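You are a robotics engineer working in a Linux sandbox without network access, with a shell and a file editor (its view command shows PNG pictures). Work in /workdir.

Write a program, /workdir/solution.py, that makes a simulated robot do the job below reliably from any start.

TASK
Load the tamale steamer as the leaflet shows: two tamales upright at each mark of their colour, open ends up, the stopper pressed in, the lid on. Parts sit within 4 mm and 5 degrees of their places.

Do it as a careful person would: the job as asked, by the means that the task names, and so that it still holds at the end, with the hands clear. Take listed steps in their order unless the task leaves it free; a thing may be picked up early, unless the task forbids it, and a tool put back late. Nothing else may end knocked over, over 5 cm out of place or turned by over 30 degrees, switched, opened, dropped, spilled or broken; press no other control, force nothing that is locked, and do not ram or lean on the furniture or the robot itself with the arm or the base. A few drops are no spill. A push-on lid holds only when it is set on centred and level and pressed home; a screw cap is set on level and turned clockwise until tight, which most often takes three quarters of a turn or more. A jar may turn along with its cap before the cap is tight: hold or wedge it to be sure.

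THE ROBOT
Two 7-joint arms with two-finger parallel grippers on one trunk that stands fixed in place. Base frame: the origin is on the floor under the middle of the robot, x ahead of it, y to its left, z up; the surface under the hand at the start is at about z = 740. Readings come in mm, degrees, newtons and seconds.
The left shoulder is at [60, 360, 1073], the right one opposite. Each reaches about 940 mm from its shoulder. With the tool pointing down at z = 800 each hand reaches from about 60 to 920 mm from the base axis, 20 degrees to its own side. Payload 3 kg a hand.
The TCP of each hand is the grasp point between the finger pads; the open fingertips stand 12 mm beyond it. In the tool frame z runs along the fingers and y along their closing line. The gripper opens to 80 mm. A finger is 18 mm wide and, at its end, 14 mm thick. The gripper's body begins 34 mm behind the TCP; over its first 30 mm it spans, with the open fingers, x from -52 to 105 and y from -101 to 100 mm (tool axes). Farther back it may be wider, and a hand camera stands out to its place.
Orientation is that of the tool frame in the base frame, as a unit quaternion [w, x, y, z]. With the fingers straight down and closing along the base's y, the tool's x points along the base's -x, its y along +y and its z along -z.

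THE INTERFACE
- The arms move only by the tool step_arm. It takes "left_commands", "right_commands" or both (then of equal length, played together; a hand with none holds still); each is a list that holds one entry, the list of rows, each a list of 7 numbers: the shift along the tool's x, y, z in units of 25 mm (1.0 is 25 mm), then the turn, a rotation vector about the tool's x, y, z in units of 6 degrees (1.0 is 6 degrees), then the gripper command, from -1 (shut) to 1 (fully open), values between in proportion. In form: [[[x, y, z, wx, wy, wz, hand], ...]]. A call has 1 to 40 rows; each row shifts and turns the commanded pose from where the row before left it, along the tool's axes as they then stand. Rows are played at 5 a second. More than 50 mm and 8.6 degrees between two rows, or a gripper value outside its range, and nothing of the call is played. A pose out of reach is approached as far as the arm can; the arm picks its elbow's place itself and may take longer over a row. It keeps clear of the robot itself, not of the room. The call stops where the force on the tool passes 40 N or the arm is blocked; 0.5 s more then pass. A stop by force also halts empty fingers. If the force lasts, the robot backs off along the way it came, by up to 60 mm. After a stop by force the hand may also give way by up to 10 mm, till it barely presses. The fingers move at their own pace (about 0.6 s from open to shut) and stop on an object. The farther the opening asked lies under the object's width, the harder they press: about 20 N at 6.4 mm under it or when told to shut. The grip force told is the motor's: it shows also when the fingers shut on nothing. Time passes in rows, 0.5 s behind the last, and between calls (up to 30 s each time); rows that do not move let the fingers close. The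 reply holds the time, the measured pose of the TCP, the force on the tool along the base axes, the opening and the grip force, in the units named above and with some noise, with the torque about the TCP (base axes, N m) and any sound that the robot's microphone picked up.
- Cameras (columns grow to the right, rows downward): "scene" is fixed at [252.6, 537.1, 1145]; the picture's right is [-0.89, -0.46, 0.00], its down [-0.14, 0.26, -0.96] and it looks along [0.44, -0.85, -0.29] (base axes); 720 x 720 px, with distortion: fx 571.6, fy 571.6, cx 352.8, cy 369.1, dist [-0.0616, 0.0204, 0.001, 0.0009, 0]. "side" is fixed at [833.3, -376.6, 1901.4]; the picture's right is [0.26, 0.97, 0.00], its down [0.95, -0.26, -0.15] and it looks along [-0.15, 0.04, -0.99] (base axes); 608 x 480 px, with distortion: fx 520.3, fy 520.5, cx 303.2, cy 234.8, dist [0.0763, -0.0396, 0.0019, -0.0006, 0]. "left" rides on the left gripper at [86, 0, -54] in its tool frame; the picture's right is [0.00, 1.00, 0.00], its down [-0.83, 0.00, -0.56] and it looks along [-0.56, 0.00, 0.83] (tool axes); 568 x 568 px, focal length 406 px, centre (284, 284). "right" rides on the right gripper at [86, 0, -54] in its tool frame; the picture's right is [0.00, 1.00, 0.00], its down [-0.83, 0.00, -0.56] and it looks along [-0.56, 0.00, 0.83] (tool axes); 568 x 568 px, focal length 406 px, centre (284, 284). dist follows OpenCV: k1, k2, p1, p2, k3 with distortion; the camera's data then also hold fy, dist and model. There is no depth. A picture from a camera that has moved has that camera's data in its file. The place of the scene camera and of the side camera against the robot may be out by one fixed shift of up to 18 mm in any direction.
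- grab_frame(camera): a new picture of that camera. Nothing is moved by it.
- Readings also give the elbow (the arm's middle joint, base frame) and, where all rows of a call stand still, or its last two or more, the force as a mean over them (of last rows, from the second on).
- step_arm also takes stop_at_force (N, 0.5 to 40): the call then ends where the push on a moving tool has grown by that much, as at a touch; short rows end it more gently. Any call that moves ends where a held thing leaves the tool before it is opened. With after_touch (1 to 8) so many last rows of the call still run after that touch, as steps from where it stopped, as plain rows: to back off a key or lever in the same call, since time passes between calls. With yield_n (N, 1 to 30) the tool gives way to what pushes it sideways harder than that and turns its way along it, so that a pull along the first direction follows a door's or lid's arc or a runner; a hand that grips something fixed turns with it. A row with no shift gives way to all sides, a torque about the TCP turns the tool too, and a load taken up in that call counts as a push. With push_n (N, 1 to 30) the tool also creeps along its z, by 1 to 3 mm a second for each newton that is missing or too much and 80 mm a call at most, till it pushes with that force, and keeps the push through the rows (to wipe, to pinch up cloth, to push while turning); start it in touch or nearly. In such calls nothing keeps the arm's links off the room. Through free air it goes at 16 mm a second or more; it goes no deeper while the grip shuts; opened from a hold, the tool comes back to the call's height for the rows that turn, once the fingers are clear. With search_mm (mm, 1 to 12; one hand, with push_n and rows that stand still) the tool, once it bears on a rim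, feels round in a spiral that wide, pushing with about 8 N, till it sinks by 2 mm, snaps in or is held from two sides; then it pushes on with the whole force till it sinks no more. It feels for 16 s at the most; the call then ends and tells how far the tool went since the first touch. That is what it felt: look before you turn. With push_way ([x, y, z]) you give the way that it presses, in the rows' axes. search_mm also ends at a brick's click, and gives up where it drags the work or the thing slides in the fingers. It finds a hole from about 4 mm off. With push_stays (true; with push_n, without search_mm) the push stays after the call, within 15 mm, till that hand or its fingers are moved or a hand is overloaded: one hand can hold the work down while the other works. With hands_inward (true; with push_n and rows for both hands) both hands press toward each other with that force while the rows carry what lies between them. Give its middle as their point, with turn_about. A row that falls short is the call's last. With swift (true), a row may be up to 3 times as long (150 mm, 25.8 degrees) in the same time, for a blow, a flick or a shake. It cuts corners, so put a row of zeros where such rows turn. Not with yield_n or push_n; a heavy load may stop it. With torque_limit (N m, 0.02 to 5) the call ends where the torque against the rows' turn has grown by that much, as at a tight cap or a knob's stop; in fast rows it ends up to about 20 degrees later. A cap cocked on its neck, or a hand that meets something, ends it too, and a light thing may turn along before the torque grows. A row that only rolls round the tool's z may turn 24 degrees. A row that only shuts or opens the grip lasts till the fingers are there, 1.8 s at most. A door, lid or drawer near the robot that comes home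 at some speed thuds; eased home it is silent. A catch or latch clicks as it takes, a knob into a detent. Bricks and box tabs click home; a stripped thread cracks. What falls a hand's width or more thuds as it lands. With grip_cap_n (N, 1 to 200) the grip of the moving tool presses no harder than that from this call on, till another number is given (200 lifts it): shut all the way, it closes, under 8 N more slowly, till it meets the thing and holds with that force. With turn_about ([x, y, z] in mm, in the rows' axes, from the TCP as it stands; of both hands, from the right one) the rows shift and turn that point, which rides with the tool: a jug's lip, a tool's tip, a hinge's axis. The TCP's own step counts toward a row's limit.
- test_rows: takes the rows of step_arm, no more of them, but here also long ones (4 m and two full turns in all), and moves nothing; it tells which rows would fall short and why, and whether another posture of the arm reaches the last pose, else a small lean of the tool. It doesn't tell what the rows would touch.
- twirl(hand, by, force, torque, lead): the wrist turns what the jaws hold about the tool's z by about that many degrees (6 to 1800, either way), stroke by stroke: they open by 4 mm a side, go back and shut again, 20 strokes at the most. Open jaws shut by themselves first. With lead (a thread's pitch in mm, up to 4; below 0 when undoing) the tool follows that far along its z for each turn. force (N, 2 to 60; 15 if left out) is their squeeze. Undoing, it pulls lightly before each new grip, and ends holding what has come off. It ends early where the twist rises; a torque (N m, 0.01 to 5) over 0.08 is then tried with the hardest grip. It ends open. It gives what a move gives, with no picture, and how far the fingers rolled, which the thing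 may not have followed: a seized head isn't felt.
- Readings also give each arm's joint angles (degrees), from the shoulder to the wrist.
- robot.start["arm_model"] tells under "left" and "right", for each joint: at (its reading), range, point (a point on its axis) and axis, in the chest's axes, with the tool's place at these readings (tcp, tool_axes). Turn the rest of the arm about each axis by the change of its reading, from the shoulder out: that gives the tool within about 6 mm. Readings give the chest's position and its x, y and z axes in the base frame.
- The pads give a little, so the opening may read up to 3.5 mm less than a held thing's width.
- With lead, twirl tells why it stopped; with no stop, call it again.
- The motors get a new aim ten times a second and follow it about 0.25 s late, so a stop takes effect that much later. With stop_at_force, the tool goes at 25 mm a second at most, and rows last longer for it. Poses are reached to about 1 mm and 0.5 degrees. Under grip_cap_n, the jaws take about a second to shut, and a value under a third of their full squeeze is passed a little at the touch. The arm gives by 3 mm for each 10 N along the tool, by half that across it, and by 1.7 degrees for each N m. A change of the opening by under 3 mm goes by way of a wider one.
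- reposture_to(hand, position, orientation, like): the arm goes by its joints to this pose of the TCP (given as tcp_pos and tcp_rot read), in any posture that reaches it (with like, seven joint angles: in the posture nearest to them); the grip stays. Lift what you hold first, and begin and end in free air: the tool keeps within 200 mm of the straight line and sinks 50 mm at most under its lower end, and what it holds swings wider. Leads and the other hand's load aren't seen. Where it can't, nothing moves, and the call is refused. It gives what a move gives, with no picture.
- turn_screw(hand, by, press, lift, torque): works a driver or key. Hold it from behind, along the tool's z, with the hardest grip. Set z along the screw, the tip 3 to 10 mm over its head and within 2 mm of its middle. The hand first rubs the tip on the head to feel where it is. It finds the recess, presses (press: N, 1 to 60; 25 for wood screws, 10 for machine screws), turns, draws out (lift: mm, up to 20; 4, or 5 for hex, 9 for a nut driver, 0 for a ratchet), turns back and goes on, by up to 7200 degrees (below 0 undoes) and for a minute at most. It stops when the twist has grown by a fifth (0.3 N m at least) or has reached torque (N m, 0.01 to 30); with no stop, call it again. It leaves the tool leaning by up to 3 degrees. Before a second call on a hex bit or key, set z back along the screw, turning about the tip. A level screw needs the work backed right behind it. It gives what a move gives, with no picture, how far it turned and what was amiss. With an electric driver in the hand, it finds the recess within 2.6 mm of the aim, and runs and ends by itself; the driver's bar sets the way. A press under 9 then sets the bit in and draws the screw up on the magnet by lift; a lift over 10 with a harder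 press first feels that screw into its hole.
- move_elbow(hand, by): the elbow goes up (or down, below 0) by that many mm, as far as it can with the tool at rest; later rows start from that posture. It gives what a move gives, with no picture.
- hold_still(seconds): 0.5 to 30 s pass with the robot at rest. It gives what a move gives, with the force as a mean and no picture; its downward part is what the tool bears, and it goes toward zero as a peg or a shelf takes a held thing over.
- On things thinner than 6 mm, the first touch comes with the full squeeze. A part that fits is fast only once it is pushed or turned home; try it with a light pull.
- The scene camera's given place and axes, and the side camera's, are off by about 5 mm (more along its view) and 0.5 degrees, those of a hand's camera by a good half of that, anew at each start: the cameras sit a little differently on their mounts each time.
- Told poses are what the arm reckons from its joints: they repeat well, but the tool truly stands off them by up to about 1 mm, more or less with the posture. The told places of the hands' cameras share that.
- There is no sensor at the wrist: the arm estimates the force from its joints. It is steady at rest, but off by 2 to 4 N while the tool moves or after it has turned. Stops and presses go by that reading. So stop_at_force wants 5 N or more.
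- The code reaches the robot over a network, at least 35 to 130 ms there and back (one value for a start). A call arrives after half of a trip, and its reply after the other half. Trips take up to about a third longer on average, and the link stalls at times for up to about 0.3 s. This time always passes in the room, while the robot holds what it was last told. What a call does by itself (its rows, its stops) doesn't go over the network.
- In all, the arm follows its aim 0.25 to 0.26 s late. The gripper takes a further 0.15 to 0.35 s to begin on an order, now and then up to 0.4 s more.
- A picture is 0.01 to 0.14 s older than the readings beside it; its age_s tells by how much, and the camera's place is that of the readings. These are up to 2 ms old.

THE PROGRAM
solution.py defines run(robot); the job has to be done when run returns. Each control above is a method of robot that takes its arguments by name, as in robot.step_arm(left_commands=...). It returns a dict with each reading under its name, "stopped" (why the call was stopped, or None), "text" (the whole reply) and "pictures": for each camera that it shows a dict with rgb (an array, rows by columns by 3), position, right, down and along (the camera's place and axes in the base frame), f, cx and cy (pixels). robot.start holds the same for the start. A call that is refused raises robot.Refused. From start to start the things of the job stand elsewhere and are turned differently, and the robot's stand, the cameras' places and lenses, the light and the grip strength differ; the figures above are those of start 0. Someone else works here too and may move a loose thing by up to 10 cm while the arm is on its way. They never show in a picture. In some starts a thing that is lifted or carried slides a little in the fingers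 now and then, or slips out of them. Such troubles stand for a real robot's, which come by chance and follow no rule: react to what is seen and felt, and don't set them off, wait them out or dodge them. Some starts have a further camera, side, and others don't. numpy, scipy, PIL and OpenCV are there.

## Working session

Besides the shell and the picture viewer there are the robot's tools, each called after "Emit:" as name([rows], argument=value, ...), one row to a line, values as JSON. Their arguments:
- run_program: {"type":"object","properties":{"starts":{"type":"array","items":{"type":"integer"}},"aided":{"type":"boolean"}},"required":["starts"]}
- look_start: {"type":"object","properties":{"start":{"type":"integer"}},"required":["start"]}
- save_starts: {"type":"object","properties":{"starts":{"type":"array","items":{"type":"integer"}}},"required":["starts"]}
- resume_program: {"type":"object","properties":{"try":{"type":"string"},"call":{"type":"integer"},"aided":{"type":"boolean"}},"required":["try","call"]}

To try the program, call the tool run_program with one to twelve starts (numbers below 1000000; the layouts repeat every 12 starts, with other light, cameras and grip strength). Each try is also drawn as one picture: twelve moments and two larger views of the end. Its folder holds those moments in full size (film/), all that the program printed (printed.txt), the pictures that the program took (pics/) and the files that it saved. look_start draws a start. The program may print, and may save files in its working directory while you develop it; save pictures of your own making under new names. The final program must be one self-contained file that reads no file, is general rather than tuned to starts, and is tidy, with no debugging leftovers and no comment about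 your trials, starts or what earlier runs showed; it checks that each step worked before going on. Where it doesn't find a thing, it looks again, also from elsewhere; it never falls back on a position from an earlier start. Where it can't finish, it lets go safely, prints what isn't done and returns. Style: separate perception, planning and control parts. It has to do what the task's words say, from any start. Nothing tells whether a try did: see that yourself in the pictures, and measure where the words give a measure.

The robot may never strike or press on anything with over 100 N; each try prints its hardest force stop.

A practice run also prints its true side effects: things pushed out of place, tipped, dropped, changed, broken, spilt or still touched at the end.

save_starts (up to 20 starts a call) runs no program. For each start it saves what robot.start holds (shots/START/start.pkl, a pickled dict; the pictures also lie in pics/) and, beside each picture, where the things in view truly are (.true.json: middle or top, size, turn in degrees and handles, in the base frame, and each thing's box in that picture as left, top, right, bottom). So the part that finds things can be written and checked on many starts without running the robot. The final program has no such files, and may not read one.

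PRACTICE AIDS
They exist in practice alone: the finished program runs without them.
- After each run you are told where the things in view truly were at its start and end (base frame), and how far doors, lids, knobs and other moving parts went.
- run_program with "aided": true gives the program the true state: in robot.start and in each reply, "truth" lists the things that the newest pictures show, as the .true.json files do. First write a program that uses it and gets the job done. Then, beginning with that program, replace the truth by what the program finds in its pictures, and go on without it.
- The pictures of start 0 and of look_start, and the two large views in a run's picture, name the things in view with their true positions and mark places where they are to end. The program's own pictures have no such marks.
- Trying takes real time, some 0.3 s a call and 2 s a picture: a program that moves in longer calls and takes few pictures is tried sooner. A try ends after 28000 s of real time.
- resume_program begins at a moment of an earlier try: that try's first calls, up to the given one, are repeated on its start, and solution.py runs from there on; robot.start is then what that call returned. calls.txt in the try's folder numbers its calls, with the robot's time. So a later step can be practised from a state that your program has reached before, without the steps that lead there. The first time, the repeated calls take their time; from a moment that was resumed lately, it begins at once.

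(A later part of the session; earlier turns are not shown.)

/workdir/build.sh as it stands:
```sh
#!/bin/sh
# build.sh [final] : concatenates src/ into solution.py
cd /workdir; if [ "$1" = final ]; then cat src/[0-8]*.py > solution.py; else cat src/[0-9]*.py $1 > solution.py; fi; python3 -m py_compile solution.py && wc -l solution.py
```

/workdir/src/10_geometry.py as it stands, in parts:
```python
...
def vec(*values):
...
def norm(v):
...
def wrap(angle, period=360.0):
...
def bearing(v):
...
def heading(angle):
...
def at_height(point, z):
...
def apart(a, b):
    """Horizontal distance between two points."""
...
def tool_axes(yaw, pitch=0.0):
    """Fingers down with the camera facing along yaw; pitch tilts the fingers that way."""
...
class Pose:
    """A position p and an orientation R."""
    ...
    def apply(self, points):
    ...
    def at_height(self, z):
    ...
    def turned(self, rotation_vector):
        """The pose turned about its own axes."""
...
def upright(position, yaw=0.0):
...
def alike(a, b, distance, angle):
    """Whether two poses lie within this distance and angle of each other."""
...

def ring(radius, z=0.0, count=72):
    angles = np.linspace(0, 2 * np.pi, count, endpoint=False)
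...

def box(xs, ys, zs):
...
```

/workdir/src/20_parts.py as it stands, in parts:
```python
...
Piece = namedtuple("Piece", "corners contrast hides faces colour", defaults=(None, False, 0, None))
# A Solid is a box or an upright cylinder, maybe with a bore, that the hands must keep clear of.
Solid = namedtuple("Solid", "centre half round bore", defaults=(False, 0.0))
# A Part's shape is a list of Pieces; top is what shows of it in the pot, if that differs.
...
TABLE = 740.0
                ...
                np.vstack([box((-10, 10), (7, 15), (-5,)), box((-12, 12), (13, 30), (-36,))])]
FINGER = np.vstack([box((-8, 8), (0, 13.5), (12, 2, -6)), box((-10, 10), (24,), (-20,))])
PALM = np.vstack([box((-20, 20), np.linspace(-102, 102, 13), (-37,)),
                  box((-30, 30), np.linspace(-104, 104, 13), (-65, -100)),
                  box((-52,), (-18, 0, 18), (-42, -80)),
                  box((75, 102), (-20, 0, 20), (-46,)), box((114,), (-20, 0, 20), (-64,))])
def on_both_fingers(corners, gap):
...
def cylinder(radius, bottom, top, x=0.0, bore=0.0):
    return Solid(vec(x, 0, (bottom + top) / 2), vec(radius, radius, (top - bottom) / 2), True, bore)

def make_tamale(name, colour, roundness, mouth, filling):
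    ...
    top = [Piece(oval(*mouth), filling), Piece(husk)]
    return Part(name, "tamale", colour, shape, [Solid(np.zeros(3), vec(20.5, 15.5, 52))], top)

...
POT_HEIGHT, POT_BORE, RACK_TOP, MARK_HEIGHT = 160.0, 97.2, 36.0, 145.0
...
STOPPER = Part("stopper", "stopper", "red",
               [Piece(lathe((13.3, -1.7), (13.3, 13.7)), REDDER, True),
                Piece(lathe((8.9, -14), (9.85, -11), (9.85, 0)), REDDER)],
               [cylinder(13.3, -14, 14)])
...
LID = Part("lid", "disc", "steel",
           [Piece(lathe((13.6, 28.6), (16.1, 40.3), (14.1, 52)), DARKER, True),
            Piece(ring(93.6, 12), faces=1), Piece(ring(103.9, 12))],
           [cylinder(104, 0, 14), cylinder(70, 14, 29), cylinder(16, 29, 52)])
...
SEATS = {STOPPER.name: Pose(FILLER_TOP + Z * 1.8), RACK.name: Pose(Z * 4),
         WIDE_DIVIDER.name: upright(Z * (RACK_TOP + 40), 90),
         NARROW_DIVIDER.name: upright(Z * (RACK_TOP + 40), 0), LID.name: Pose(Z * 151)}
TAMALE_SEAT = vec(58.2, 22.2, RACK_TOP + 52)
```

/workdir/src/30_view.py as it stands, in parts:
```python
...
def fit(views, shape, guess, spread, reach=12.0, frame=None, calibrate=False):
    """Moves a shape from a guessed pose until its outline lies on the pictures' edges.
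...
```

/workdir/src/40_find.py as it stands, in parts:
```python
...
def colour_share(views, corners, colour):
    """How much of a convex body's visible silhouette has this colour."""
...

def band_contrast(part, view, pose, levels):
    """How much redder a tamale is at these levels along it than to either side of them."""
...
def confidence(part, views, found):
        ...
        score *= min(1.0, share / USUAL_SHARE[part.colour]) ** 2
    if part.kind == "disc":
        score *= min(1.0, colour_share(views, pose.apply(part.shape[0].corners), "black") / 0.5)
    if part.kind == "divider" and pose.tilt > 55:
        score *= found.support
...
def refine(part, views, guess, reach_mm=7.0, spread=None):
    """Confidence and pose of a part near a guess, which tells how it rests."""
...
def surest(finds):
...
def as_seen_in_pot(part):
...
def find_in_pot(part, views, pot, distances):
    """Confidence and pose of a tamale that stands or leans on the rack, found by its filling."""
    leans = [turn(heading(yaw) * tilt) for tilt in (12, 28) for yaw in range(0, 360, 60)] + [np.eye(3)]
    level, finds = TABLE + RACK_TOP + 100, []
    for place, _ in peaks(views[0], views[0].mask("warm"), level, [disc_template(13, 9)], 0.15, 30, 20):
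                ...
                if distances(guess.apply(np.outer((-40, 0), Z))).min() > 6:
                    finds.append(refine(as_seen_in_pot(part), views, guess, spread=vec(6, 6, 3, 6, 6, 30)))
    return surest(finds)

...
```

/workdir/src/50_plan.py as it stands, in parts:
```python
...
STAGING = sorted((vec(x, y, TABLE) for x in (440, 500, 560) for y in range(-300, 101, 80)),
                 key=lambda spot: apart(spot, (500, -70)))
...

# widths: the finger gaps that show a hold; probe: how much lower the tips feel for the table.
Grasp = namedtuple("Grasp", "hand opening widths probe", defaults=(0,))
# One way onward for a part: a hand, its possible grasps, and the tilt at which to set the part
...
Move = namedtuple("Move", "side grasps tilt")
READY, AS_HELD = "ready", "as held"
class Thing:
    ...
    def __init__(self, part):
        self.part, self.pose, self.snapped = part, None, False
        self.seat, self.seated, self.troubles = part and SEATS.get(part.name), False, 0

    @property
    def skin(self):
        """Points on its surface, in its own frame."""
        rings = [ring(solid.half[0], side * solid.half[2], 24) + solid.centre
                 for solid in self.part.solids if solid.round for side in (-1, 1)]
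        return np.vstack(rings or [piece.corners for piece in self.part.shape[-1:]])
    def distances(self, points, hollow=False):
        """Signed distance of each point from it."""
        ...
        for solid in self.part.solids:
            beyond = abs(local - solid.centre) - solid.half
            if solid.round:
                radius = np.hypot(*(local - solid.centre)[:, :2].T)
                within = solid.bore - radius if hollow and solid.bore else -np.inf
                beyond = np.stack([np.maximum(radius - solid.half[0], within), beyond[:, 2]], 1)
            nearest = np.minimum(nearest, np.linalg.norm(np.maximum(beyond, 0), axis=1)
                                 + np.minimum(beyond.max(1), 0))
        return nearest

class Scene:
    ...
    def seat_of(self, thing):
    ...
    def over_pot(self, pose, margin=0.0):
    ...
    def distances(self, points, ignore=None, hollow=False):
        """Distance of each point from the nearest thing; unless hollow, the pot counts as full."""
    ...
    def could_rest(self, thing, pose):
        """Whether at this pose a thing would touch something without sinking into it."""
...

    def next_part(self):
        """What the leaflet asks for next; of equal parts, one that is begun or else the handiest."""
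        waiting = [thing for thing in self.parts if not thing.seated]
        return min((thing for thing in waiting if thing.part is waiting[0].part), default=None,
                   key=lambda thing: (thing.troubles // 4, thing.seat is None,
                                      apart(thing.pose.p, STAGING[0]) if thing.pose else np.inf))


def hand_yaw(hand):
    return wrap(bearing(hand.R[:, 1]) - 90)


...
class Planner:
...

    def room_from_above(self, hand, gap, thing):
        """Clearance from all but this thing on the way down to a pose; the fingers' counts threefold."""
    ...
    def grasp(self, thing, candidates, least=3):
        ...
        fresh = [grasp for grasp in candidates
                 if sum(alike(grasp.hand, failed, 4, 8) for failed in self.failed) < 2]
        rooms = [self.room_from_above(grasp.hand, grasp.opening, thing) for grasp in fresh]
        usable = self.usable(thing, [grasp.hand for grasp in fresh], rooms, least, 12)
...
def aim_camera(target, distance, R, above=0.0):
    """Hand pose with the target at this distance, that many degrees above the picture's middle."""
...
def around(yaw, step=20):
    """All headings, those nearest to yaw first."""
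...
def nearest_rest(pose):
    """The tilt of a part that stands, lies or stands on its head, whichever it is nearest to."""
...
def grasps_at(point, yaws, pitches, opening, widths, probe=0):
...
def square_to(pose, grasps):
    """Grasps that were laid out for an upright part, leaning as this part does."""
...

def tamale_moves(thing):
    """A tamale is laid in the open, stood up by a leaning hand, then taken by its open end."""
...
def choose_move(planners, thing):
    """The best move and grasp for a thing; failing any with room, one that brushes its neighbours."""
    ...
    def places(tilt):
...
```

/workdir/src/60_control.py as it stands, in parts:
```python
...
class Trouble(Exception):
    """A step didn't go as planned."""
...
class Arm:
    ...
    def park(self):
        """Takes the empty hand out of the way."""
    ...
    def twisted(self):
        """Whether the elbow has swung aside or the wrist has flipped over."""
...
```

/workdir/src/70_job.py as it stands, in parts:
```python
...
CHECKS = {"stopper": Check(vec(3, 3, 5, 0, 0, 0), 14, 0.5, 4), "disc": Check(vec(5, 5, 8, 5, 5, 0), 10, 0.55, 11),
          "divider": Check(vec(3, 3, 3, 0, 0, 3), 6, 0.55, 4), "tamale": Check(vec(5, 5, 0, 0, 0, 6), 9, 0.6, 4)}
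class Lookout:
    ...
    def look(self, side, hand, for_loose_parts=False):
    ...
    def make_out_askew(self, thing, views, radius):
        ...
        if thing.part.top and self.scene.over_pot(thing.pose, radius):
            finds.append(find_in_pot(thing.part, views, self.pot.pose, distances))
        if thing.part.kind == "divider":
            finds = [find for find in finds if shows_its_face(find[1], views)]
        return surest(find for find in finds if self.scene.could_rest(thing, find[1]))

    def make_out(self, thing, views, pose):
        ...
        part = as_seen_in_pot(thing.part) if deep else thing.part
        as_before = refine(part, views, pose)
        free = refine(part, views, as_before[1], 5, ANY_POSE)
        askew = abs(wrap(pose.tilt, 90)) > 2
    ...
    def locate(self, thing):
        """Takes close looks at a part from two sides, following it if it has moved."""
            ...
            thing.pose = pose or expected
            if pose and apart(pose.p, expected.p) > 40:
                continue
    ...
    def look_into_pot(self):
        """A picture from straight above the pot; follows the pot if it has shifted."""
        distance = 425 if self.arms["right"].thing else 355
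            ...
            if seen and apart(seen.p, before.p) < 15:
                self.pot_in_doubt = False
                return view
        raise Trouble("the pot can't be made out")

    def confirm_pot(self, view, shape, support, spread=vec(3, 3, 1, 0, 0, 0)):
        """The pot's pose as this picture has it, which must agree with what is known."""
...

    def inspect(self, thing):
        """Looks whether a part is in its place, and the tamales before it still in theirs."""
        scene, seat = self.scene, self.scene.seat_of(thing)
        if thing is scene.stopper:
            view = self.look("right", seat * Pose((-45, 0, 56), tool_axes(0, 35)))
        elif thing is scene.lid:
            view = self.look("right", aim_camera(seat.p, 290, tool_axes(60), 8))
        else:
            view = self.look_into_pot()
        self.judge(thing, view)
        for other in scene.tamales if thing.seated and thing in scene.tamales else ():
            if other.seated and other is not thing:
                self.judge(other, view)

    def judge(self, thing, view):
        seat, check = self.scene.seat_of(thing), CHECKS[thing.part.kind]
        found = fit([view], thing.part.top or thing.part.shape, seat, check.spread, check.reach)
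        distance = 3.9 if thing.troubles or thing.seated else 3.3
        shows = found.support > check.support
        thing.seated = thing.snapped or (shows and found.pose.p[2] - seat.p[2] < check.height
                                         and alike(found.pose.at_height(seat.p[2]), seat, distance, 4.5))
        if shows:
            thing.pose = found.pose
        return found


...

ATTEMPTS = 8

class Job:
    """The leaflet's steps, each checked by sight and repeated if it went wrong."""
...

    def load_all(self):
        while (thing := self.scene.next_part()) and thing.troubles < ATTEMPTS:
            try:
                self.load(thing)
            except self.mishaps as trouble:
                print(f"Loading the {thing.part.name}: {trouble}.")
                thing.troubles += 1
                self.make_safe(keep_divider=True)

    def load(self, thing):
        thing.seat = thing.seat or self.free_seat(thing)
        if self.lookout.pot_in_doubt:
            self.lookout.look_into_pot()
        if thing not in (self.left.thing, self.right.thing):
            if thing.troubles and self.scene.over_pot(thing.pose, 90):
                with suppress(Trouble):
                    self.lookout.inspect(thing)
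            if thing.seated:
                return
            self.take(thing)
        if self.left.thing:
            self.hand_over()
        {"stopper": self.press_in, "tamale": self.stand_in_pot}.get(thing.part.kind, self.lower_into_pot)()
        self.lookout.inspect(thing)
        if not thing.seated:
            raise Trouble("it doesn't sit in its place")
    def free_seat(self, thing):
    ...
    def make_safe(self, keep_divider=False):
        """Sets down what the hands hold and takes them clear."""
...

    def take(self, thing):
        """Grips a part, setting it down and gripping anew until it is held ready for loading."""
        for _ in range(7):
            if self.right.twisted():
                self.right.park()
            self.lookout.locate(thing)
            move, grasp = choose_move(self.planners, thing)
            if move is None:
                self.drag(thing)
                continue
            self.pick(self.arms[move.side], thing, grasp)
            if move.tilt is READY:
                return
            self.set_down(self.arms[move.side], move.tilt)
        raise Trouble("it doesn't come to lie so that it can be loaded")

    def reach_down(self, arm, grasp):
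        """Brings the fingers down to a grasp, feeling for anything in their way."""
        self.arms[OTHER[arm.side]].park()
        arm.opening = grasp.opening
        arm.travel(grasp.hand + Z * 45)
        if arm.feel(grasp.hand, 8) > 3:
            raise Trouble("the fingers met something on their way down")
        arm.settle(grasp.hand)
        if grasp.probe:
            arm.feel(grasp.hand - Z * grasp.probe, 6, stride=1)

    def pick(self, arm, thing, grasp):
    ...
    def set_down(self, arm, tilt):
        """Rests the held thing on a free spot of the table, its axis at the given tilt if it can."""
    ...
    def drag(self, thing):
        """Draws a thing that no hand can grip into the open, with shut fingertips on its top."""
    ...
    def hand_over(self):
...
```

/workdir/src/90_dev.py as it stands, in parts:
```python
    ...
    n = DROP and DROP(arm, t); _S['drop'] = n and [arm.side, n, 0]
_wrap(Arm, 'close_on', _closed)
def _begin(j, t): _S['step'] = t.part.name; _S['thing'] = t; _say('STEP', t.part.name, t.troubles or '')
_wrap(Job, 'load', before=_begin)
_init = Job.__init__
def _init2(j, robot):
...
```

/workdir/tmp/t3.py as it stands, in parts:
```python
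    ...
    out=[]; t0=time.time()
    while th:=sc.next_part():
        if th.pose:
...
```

```bash
cd /workdir/tmp; cat > e.py <<'E'
from ed import *
sub('''# A Solid is a box or an upright cylinder, maybe with a bore, that the hands must keep clear of.
Solid = namedtuple("Solid", "centre half round bore", defaults=(False, 0.0))''','''# A Solid is a box that the hands must keep clear of; round is the radius of its upright edges.
Solid = namedtuple("Solid", "centre half round bore", defaults=(0.0, 0.0))''')
sub('''    return Solid(vec(x, 0, (bottom + top) / 2), vec(radius, radius, (top - bottom) / 2), True, bore)''','''    half = vec(radius, radius, (top - bottom) / 2)
    return Solid(vec(x, 0, bottom + half[2]), half, radius, bore)''')
sub('[Solid(np.zeros(3), vec(20.5, 15.5, 52))]','[Solid(Z * 0, vec(20.5, 15.5, 52), 10)]')
sub('''        rings = [ring(solid.half[0], side * solid.half[2], 24) + solid.centre
                 for solid in self.part.solids if solid.round for side in (-1, 1)]''','''        rings = [ring(solid.round, side * solid.half[2], 24) + solid.centre
                 for solid in self.part.solids if solid.round == solid.half[0] for side in (-1, 1)]''')
sub('''            beyond = abs(local - solid.centre) - solid.half
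            if solid.round:
                radius = np.hypot(*(local - solid.centre)[:, :2].T)
                within = solid.bore - radius if hollow and solid.bore else -np.inf
                beyond = np.stack([np.maximum(radius - solid.half[0], within), beyond[:, 2]], 1)
            nearest = np.minimum(nearest, np.linalg.norm(np.maximum(beyond, 0), axis=1)
                                 + np.minimum(beyond.max(1), 0))
''','''            x, y, z = (abs(local - solid.centre) - solid.half).T
            sideways = past_corner(x + solid.round, y + solid.round) - solid.round
            if hollow and solid.bore:
                sideways = np.maximum(sideways, solid.bore - solid.round - sideways)
            nearest = np.minimum(nearest, past_corner(sideways, z))
''')
sub('''def ring(radius''','''def past_corner(a, b):
    """Signed distance from a corner, given how far a point is beyond each of its two sides."""
    return np.hypot(np.maximum(a, 0), np.maximum(b, 0)) + np.minimum(np.maximum(a, b), 0)


def ring(radius''')
sub('''FINGER = np.vstack([box((-8, 8), (0, 13.5), (12, 2, -6)), box((-10, 10), (24,), (-20,))])''','''FINGER = np.vstack([box((-8, 0, 8), (0, 13.5), (12, 2, -6)), box((-10, 10), (24,), (-20,))])''')
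sub('''# widths: the finger gaps that show a hold; probe: how much lower the tips feel for the table.
Grasp = namedtuple("Grasp", "hand opening widths probe", defaults=(0,))''','''# widths: the finger gaps that show a hold; probe: how much lower the tips feel for the table;
# slack: how closely the fingers pass the thing itself.
Grasp = namedtuple("Grasp", "hand opening widths probe slack", defaults=(0, np.inf))''')
redef('room_from_above','''
    def room_from_above(self, grasp, thing):
        """Clearance on the way down to a grasp of this thing; the fingers' counts threefold."""
        heights = vec(0, 15, 30, 45, 75)[:, None, None] * Z
        palm, fingers = ((grasp.hand.apply(points) + heights).reshape(-1, 3)
                         for points in (PALM, np.vstack(on_both_fingers(FINGER, grasp.opening))))
        if min(palm[:, 2].min(), fingers[:, 2].min()) < TABLE + 1.5:
            return -np.inf
        palm, fingers = (self.scene.distances(points, thing, hollow=True).min() for points in (palm, fingers))
        return min(palm, 3 * fingers, 3 * grasp.slack)
''','    ')
sub('self.room_from_above(grasp.hand, grasp.opening, thing)','self.room_from_above(grasp, thing)')
sub('sum(alike(grasp.hand, failed, 4, 8) for failed in self.failed) < 2','sum(alike(grasp.hand, failed, 4, 7) for failed in self.failed) < 2')
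redef('tamale_moves','''
def end_grasps(thing, widths):
    """Grasps of a standing tamale's upper end from all sides, opened no wider than need be."""
    standing = thing.pose.turned(X * nearest_rest(thing.pose))
    for yaw, ahead, aside in product(around(0, 10), (0, 6, -6), (0, 2, -2)):
        width = np.ptp(thing.skin @ heading(yaw + 90))
        hand = standing * Pose(Z * 51, tool_axes(yaw)) * Pose((ahead, aside, 0))
        yield Grasp(hand, width + 7, widths, slack=4 - abs(aside) - abs(wrap(yaw, 90)) / 30)


def tamale_moves(thing):
    """A tamale is laid in the open, stood up by a leaning hand, then taken by its open end."""
    pose, narrow, either = thing.pose, (27, 34), (27, 46)
    along, rest = bearing(pose.R[:, 2]), nearest_rest(pose)
    if rest == 0:
        grasps = grasps_at(pose.apply(Z * 50), (pose.yaw, pose.yaw + 180), (0,), 52, narrow)
        yield Move("right", square_to(pose, grasps), READY)
    elif rest == 180:
        yield Move("right", grasps_at(pose.apply(Z * -10), around(pose.yaw, 90), (50,), 62, either), 90)
    elif abs(pose.tilt - 90) < 4 and min(apart(pose.p, spot) for spot in STAGING) < 50:
        yield Move("right", grasps_at(pose.apply(Z * 10) + Z * 2, (along,), (-40,), 60, either), 0)
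    if rest != 90:
        yield Move("right", list(end_grasps(thing, either)), rest)
    for opening, height in ((54, 7), (47, 7), (47, 16)) if 8 < pose.tilt < 172 else ():
        choices = product((0, 18, -18, 36, -36), (0, 14, -14, 28, -28, 40, -40, 48, -48))
        yield Move("right", [grasp for pitch, shift in choices for grasp in grasps_at(
            pose.apply(Z * shift) + Z * height, (along, along + 180), (pitch,), opening, either)
            if thing.distances(grasp.hand.apply(PALM)).min() > 3], rest)
''')
redef('next_part','''
    def next_part(self):
        """What lies amiss in the pot, from the top down; else what the leaflet asks for next."""
        waiting = [thing for thing in self.parts if not thing.seated]
        amiss = [thing for thing in waiting if self.over_pot(thing.pose, 30)]
        if amiss:
            return max(amiss, key=lambda thing: (-(thing.troubles // 3), thing.pose.p[2]))
        return min((thing for thing in waiting if thing.part is waiting[0].part), default=None,
                   key=lambda thing: (thing.troubles // 4, thing.seat is None,
                                      apart(thing.pose.p, STAGING[0]) if thing.pose else np.inf))
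''','    ')
sub('''        self.part, self.pose, self.snapped = part, None, False
        self.seat, self.seated, self.troubles = part and SEATS.get(part.name), False, 0
''','''        self.part, self.pose, self.seat = part, None, part and SEATS.get(part.name)
        self.seated = self.snapped = False
        self.troubles = self.moves = 0
''')
sub('''        return surest(find for find in finds if self.scene.could_rest(thing, find[1]))''','''        return surest(find for find in finds if self.scene.could_rest(thing, find[1]))''')
sub('''            finds.append(find_in_pot(thing.part, views, self.pot.pose, distances))''','''            finds += find_in_pot(thing.part, views, self.pot.pose, distances)''')
sub('''Confidence and pose of a tamale that stands or leans on the rack, found by its filling.''','''Confidences and poses for a tamale that stands or leans on the rack, found by its filling.''')
sub('''    level, finds = TABLE + RACK_TOP + 100, []''','''    level = TABLE + RACK_TOP + 100''')
sub('''                    finds.append(refine(as_seen_in_pot(part), views, guess, spread=vec(6, 6, 3, 6, 6, 30)))
    return surest(finds)''','''                    yield refine(as_seen_in_pot(part), views, guess, spread=vec(6, 6, 3, 6, 6, 30))''')
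sub('''        as_before = refine(part, views, pose)
''','''        if deep and pose.tilt < 5:
            pose = upright(at_height(pose.p, TABLE + TAMALE_SEAT[2]), pose.yaw)
        as_before = refine(part, views, pose)
''')
sub('if pose and apart(pose.p, expected.p) > 40:','if pose and apart(pose.p, expected.p) > 40 and attempt == 0:')
sub('''                self.pot_in_doubt = False
                return view''','''                self.pot_in_doubt = False
                for tamale in self.scene.tamales:
                    if tamale.seated:
                        self.judge(tamale, view)
                return view''')
sub('A picture from straight above the pot; follows the pot if it has shifted.','A picture from straight above the pot; notes if it or a tamale in it has shifted.')
redef('inspect','''
    def inspect(self, thing):
        """Looks whether a part is in its place."""
        seat = self.scene.seat_of(thing)
        if thing.part is STOPPER:
            view = self.look("right", seat * Pose((-45, 0, 56), tool_axes(0, 35)))
        elif thing.part is LID:
            view = self.look("right", aim_camera(seat.p, 290, tool_axes(60), 8))
        else:
            view = self.look_into_pot()
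        self.judge(thing, view)
''','    ')
redef('judge','''
    def judge(self, thing, view):
        seat, check = self.scene.seat_of(thing), CHECKS[thing.part.kind]
        found = fit([view], thing.part.top or thing.part.shape, seat, check.spread, check.reach)
        shows = found.support * knob_share(thing.part, [view], found.pose) > check.support
        thing.seated = thing.snapped or (shows and found.pose.p[2] - seat.p[2] < check.height
                                         and alike(found.pose.at_height(seat.p[2]), seat, 3.7, 4.5))
        if shows:
            thing.pose = found.pose
        return found
''','    ')
sub('''    if part.kind == "disc":
        score *= min(1.0, colour_share(views, pose.apply(part.shape[0].corners), "black") / 0.5)
''','''    score *= knob_share(part, views, pose)
''')
sub('''def band_contrast(''','''def knob_share(part, views, pose):
    """From 0 to 1: how plainly the knob or cap, if the part has one, shows in its colour."""
    colour = {"disc": "black", "stopper": "red"}.get(part.kind)
    return min(1.0, 2 * colour_share(views, pose.apply(part.shape[0].corners), colour)) if colour else 1.0


def band_contrast(''')
redef('load_all','''
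    def load_all(self):
        while (thing := self.scene.next_part()) and thing.troubles < MOST_TROUBLES and thing.moves < MOST_MOVES:
            try:
                thing.moves += 1
                self.load(thing)
            except self.mishaps as trouble:
                print(f"Loading the {thing.part.name}: {trouble}.")
                thing.troubles += 1
                self.make_safe(keep_divider=True)
''','    ')
sub('ATTEMPTS = 8','MOST_TROUBLES, MOST_MOVES = 9, 30')
redef('load','''
    def load(self, thing):
        """Brings a part one move nearer to its place, or into it."""
        thing.seat = thing.seat or self.free_seat(thing)
        if thing not in (self.left.thing, self.right.thing):
            self.take(thing)
        if self.left.thing:
            self.hand_over()
        if self.right.thing:
            if self.lookout.pot_in_doubt:
                self.lookout.look_into_pot()
            {"stopper": self.press_in, "tamale": self.stand_in_pot}.get(thing.part.kind, self.lower_into_pot)()
            self.lookout.inspect(thing)
            if not thing.seated:
                raise Trouble("it doesn't sit in its place")
''','    ')
redef('take','''
    def take(self, thing):
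        """Grips a part and keeps it if it is ready for loading; else sets it down more handily."""
        scene, lookout = self.scene, self.lookout
        if self.right.twisted():
            self.right.park()
        if thing.moves > 1 and scene.over_pot(thing.pose, 95):
            lookout.pot_in_doubt = True
            with suppress(Trouble):
                lookout.inspect(thing)
            if thing.seated:
                return
        lookout.locate(thing)
        from_pot = scene.over_pot(thing.pose, 10)
        if lookout.pot_in_doubt and not from_pot:
            lookout.look_into_pot()
        move, grasp = choose_move(self.planners, thing)
        if move is None:
            self.drag(thing)
            return
        self.pick(self.arms[move.side], thing, grasp)
        lookout.pot_in_doubt = from_pot
        if move.tilt is not READY:
            self.set_down(self.arms[move.side], move.tilt)
        elif thing.part.kind != "divider" and (from_pot or scene.amiss(thing)):
            self.set_down(self.arms[move.side], 0)
''','    ')
sub('''        amiss = [thing for thing in waiting if self.over_pot(thing.pose, 30)]
        if amiss:
            return max(amiss, key''','''        if self.amiss():
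            return max(self.amiss(), key''')
sub('''    def next_part(''','''    def amiss(self, besides=None):
        """The parts that lie in or on the pot, but not in their places."""
        return [thing for thing in self.parts
                if thing is not besides and not thing.seated and self.over_pot(thing.pose, 10)]

    def next_part(''')
sub("def _begin(j, t): _S['step'] = t.part.name; _S['thing'] = t; _say('STEP', t.part.name, t.troubles or '')","""def _begin(j, t):
    if t is not _S.get('thing'): _say('STEP', t.part.name, j.scene.parts.index(t), t.troubles or '')
    _S['step'] = t.part.name; _S['thing'] = t""")
sub("_wrap(Arm, 'close_on', _closed)","""_wrap(Arm, 'close_on', _closed)
_wrap(Arm, 'feel', lambda a, r, g, f, stride=5: stride > 3 and r > 2 and _say('felt', a.pose.p, 'left %.1f yaw %.0f pitch %.0f open %.0f' % (r, hand_yaw(g), 180 - g.tilt, a.gap)))""")
E
python3 e.py; python3 t3.py | cut -c1-120; cat > x.py <<'E'
LIMIT = 700
_survey = Job.survey
def survey(j):
    _survey(j); s = j.scene; k = int(s.stopper.pose.p[0] + s.lid.pose.p[0]); _S['rng'] = np.random.default_rng(k)
    _S['only'] = s.lid if s.rack.pose.p[0] < 500 else s.rack
    s.next_part = lambda: None if _S['only'].seated or _S['only'].troubles > _S.get('drops', 0) + 1 else _S['only']
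    return True
Job.survey = survey
def DROP(arm, t):
    if arm.side == 'left' or _S.get('drops', 0) >= 4 or _S['job'].scene.over_pot(t.pose, 30): return None
    pot = _S['job'].scene.pot.pose.p; r = _S['rng'].uniform(70, 230); _S['drops'] = _S.get('drops', 0) + 1
    return lambda p, s: apart(p, pot) < r and p[2] > 900
E
cd ..; ./build.sh tmp/x.py; python3 - <<'E'
import json,glob
for s in range(12):
    T=[x for f in glob.glob(f'/workdir/shots/{s}/pics/*.true.json') for x in (lambda t:t if isinstance(t,list) else t.get('things',t))(json.load(open(f))) if 'steaming rack' in x['name']]
    print(s,T[0]['centre'][:2],end='; ')
E
```

```text
0 rest 500,-60/59 t0 501,-60/155 xmin 543 li:r-25,r45>drag left 170 99 7s
1 rest 500,-60/59 t0 501,-60/155 xmin 559 li:r-25,r15>drag left 168 18 2s
2 rest 500,-60/59 t0 501,-60/155 xmin 524 li:r-25,r45>l-25/30 1s
3 rest 500,-60/59 t0 501,-60/155 xmin 566 co:r89,r169>r-11/17 li:r-25,r15>drag left 178 18 2s
4 rest 500,-60/59 t0 501,-60/155 xmin 542 li:r-25,r15>drag left 176 59 5s
5 rest 500,-60/59 t0 501,-60/155 xmin 611 li:r-25,r15>drag left -173 60 5s
6 rest 500,-60/59 t0 501,-60/155 xmin 526 li:r5,r45>l-25/30 1s
7 rest 500,-60/59 t0 501,-60/155 xmin 574 li:r-25,r45>drag left 170 18 2s
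8 rest 500,-60/59 t0 501,-60/155 xmin 568 li:r-25,r15>drag left -173 35 3s
9 rest 500,-60/59 t0 501,-60/155 xmin 562 co:r87,r167>r-13/36 li:r-25,r15>drag left 176 35 4s
10 rest 500,-60/59 t0 501,-60/155 xmin 610 co:r102,r121>r1/36 li:r-25,r15>drag left -172 18 2s
11 rest 500,-60/59 t0 501,-60/155 xmin 601 co:r95,r175>r-5/17 li:r-25,r15>drag left 176 35 3s
2041 solution.py
0 [652.0, -23.0]; 1 [504.0, -83.0]; 2 [459.0, -214.0]; 3 [656.0, 22.0]; 4 [655.0, -5.0]; 5 [538.0, 71.0]; 6 [441.0, -23.0]; 7 [655.0, -5.0]; 8 [655.0, -5.0]; 9 [396.0, -89.0]; 10 [434.0, -112.0]; 11 [655.0, -5.0]; 
```

```bash
cd /workdir; ls; ls src tmp | head -80; wc -l src/*; cat build.sh; cat tmp/x.py
```

```text
__pycache__
build.sh
pics
runs
shots
solution.py
src
start0
tmp
src:
10_geometry.py
20_parts.py
30_view.py
40_find.py
50_plan.py
60_control.py
70_job.py
90_dev.py

tmp:
a.py
b.py
base.py
cal.py
camp.py
data.py
e.py
e1.py
e2.py
e3.py
e4.py
e5.py
e6.py
e7.py
ed.py
geo.py
inj.py
lib.py
m.png
m2.png
mkresume.py
mont.py
mounts.pkl
ov.py
ov_left0.png
ov_left1.png
ov_right0.png
ov_right1.png
ov_scene0.png
ov_scene1.png
ov_side0.png
ov_side1.png
p.sh
quick.py
src_v1
state.py
t.py
t1.py
t10.py
t2.py
t3.py
t4.py
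t5.py
t6.py
t7.py
t8.py
t9.py
t_find.py
x.py
x1.py
x_inj.py
   130 src/10_geometry.py
   107 src/20_parts.py
   244 src/30_view.py
   365 src/40_find.py
   449 src/50_plan.py
   163 src/60_control.py
   478 src/70_job.py
    93 src/90_dev.py
  2029 total
#!/bin/sh
# build.sh [final] : concatenates src/ into solution.py
cd /workdir; if [ "$1" = final ]; then cat src/[0-8]*.py > solution.py; else cat src/[0-9]*.py $1 > solution.py; fi; python3 -m py_compile solution.py && wc -l solution.py
LIMIT = 700
_survey = Job.survey
def survey(j):
    _survey(j); s = j.scene; k = int(s.stopper.pose.p[0] + s.lid.pose.p[0]); _S['rng'] = np.random.default_rng(k)
    _S['only'] = s.lid if s.rack.pose.p[0] < 500 else s.rack
    s.next_part = lambda: None if _S['only'].seated or _S['only'].troubles > _S.get('drops', 0) + 1 else _S['only']
    return True
Job.survey = survey
def DROP(arm, t):
    if arm.side == 'left' or _S.get('drops', 0) >= 4 or _S['job'].scene.over_pot(t.pose, 30): return None
    pot = _S['job'].scene.pot.pose.p; r = _S['rng'].uniform(70, 230); _S['drops'] = _S.get('drops', 0) + 1
    return lambda p, s: apart(p, pot) < r and p[2] > 900
```

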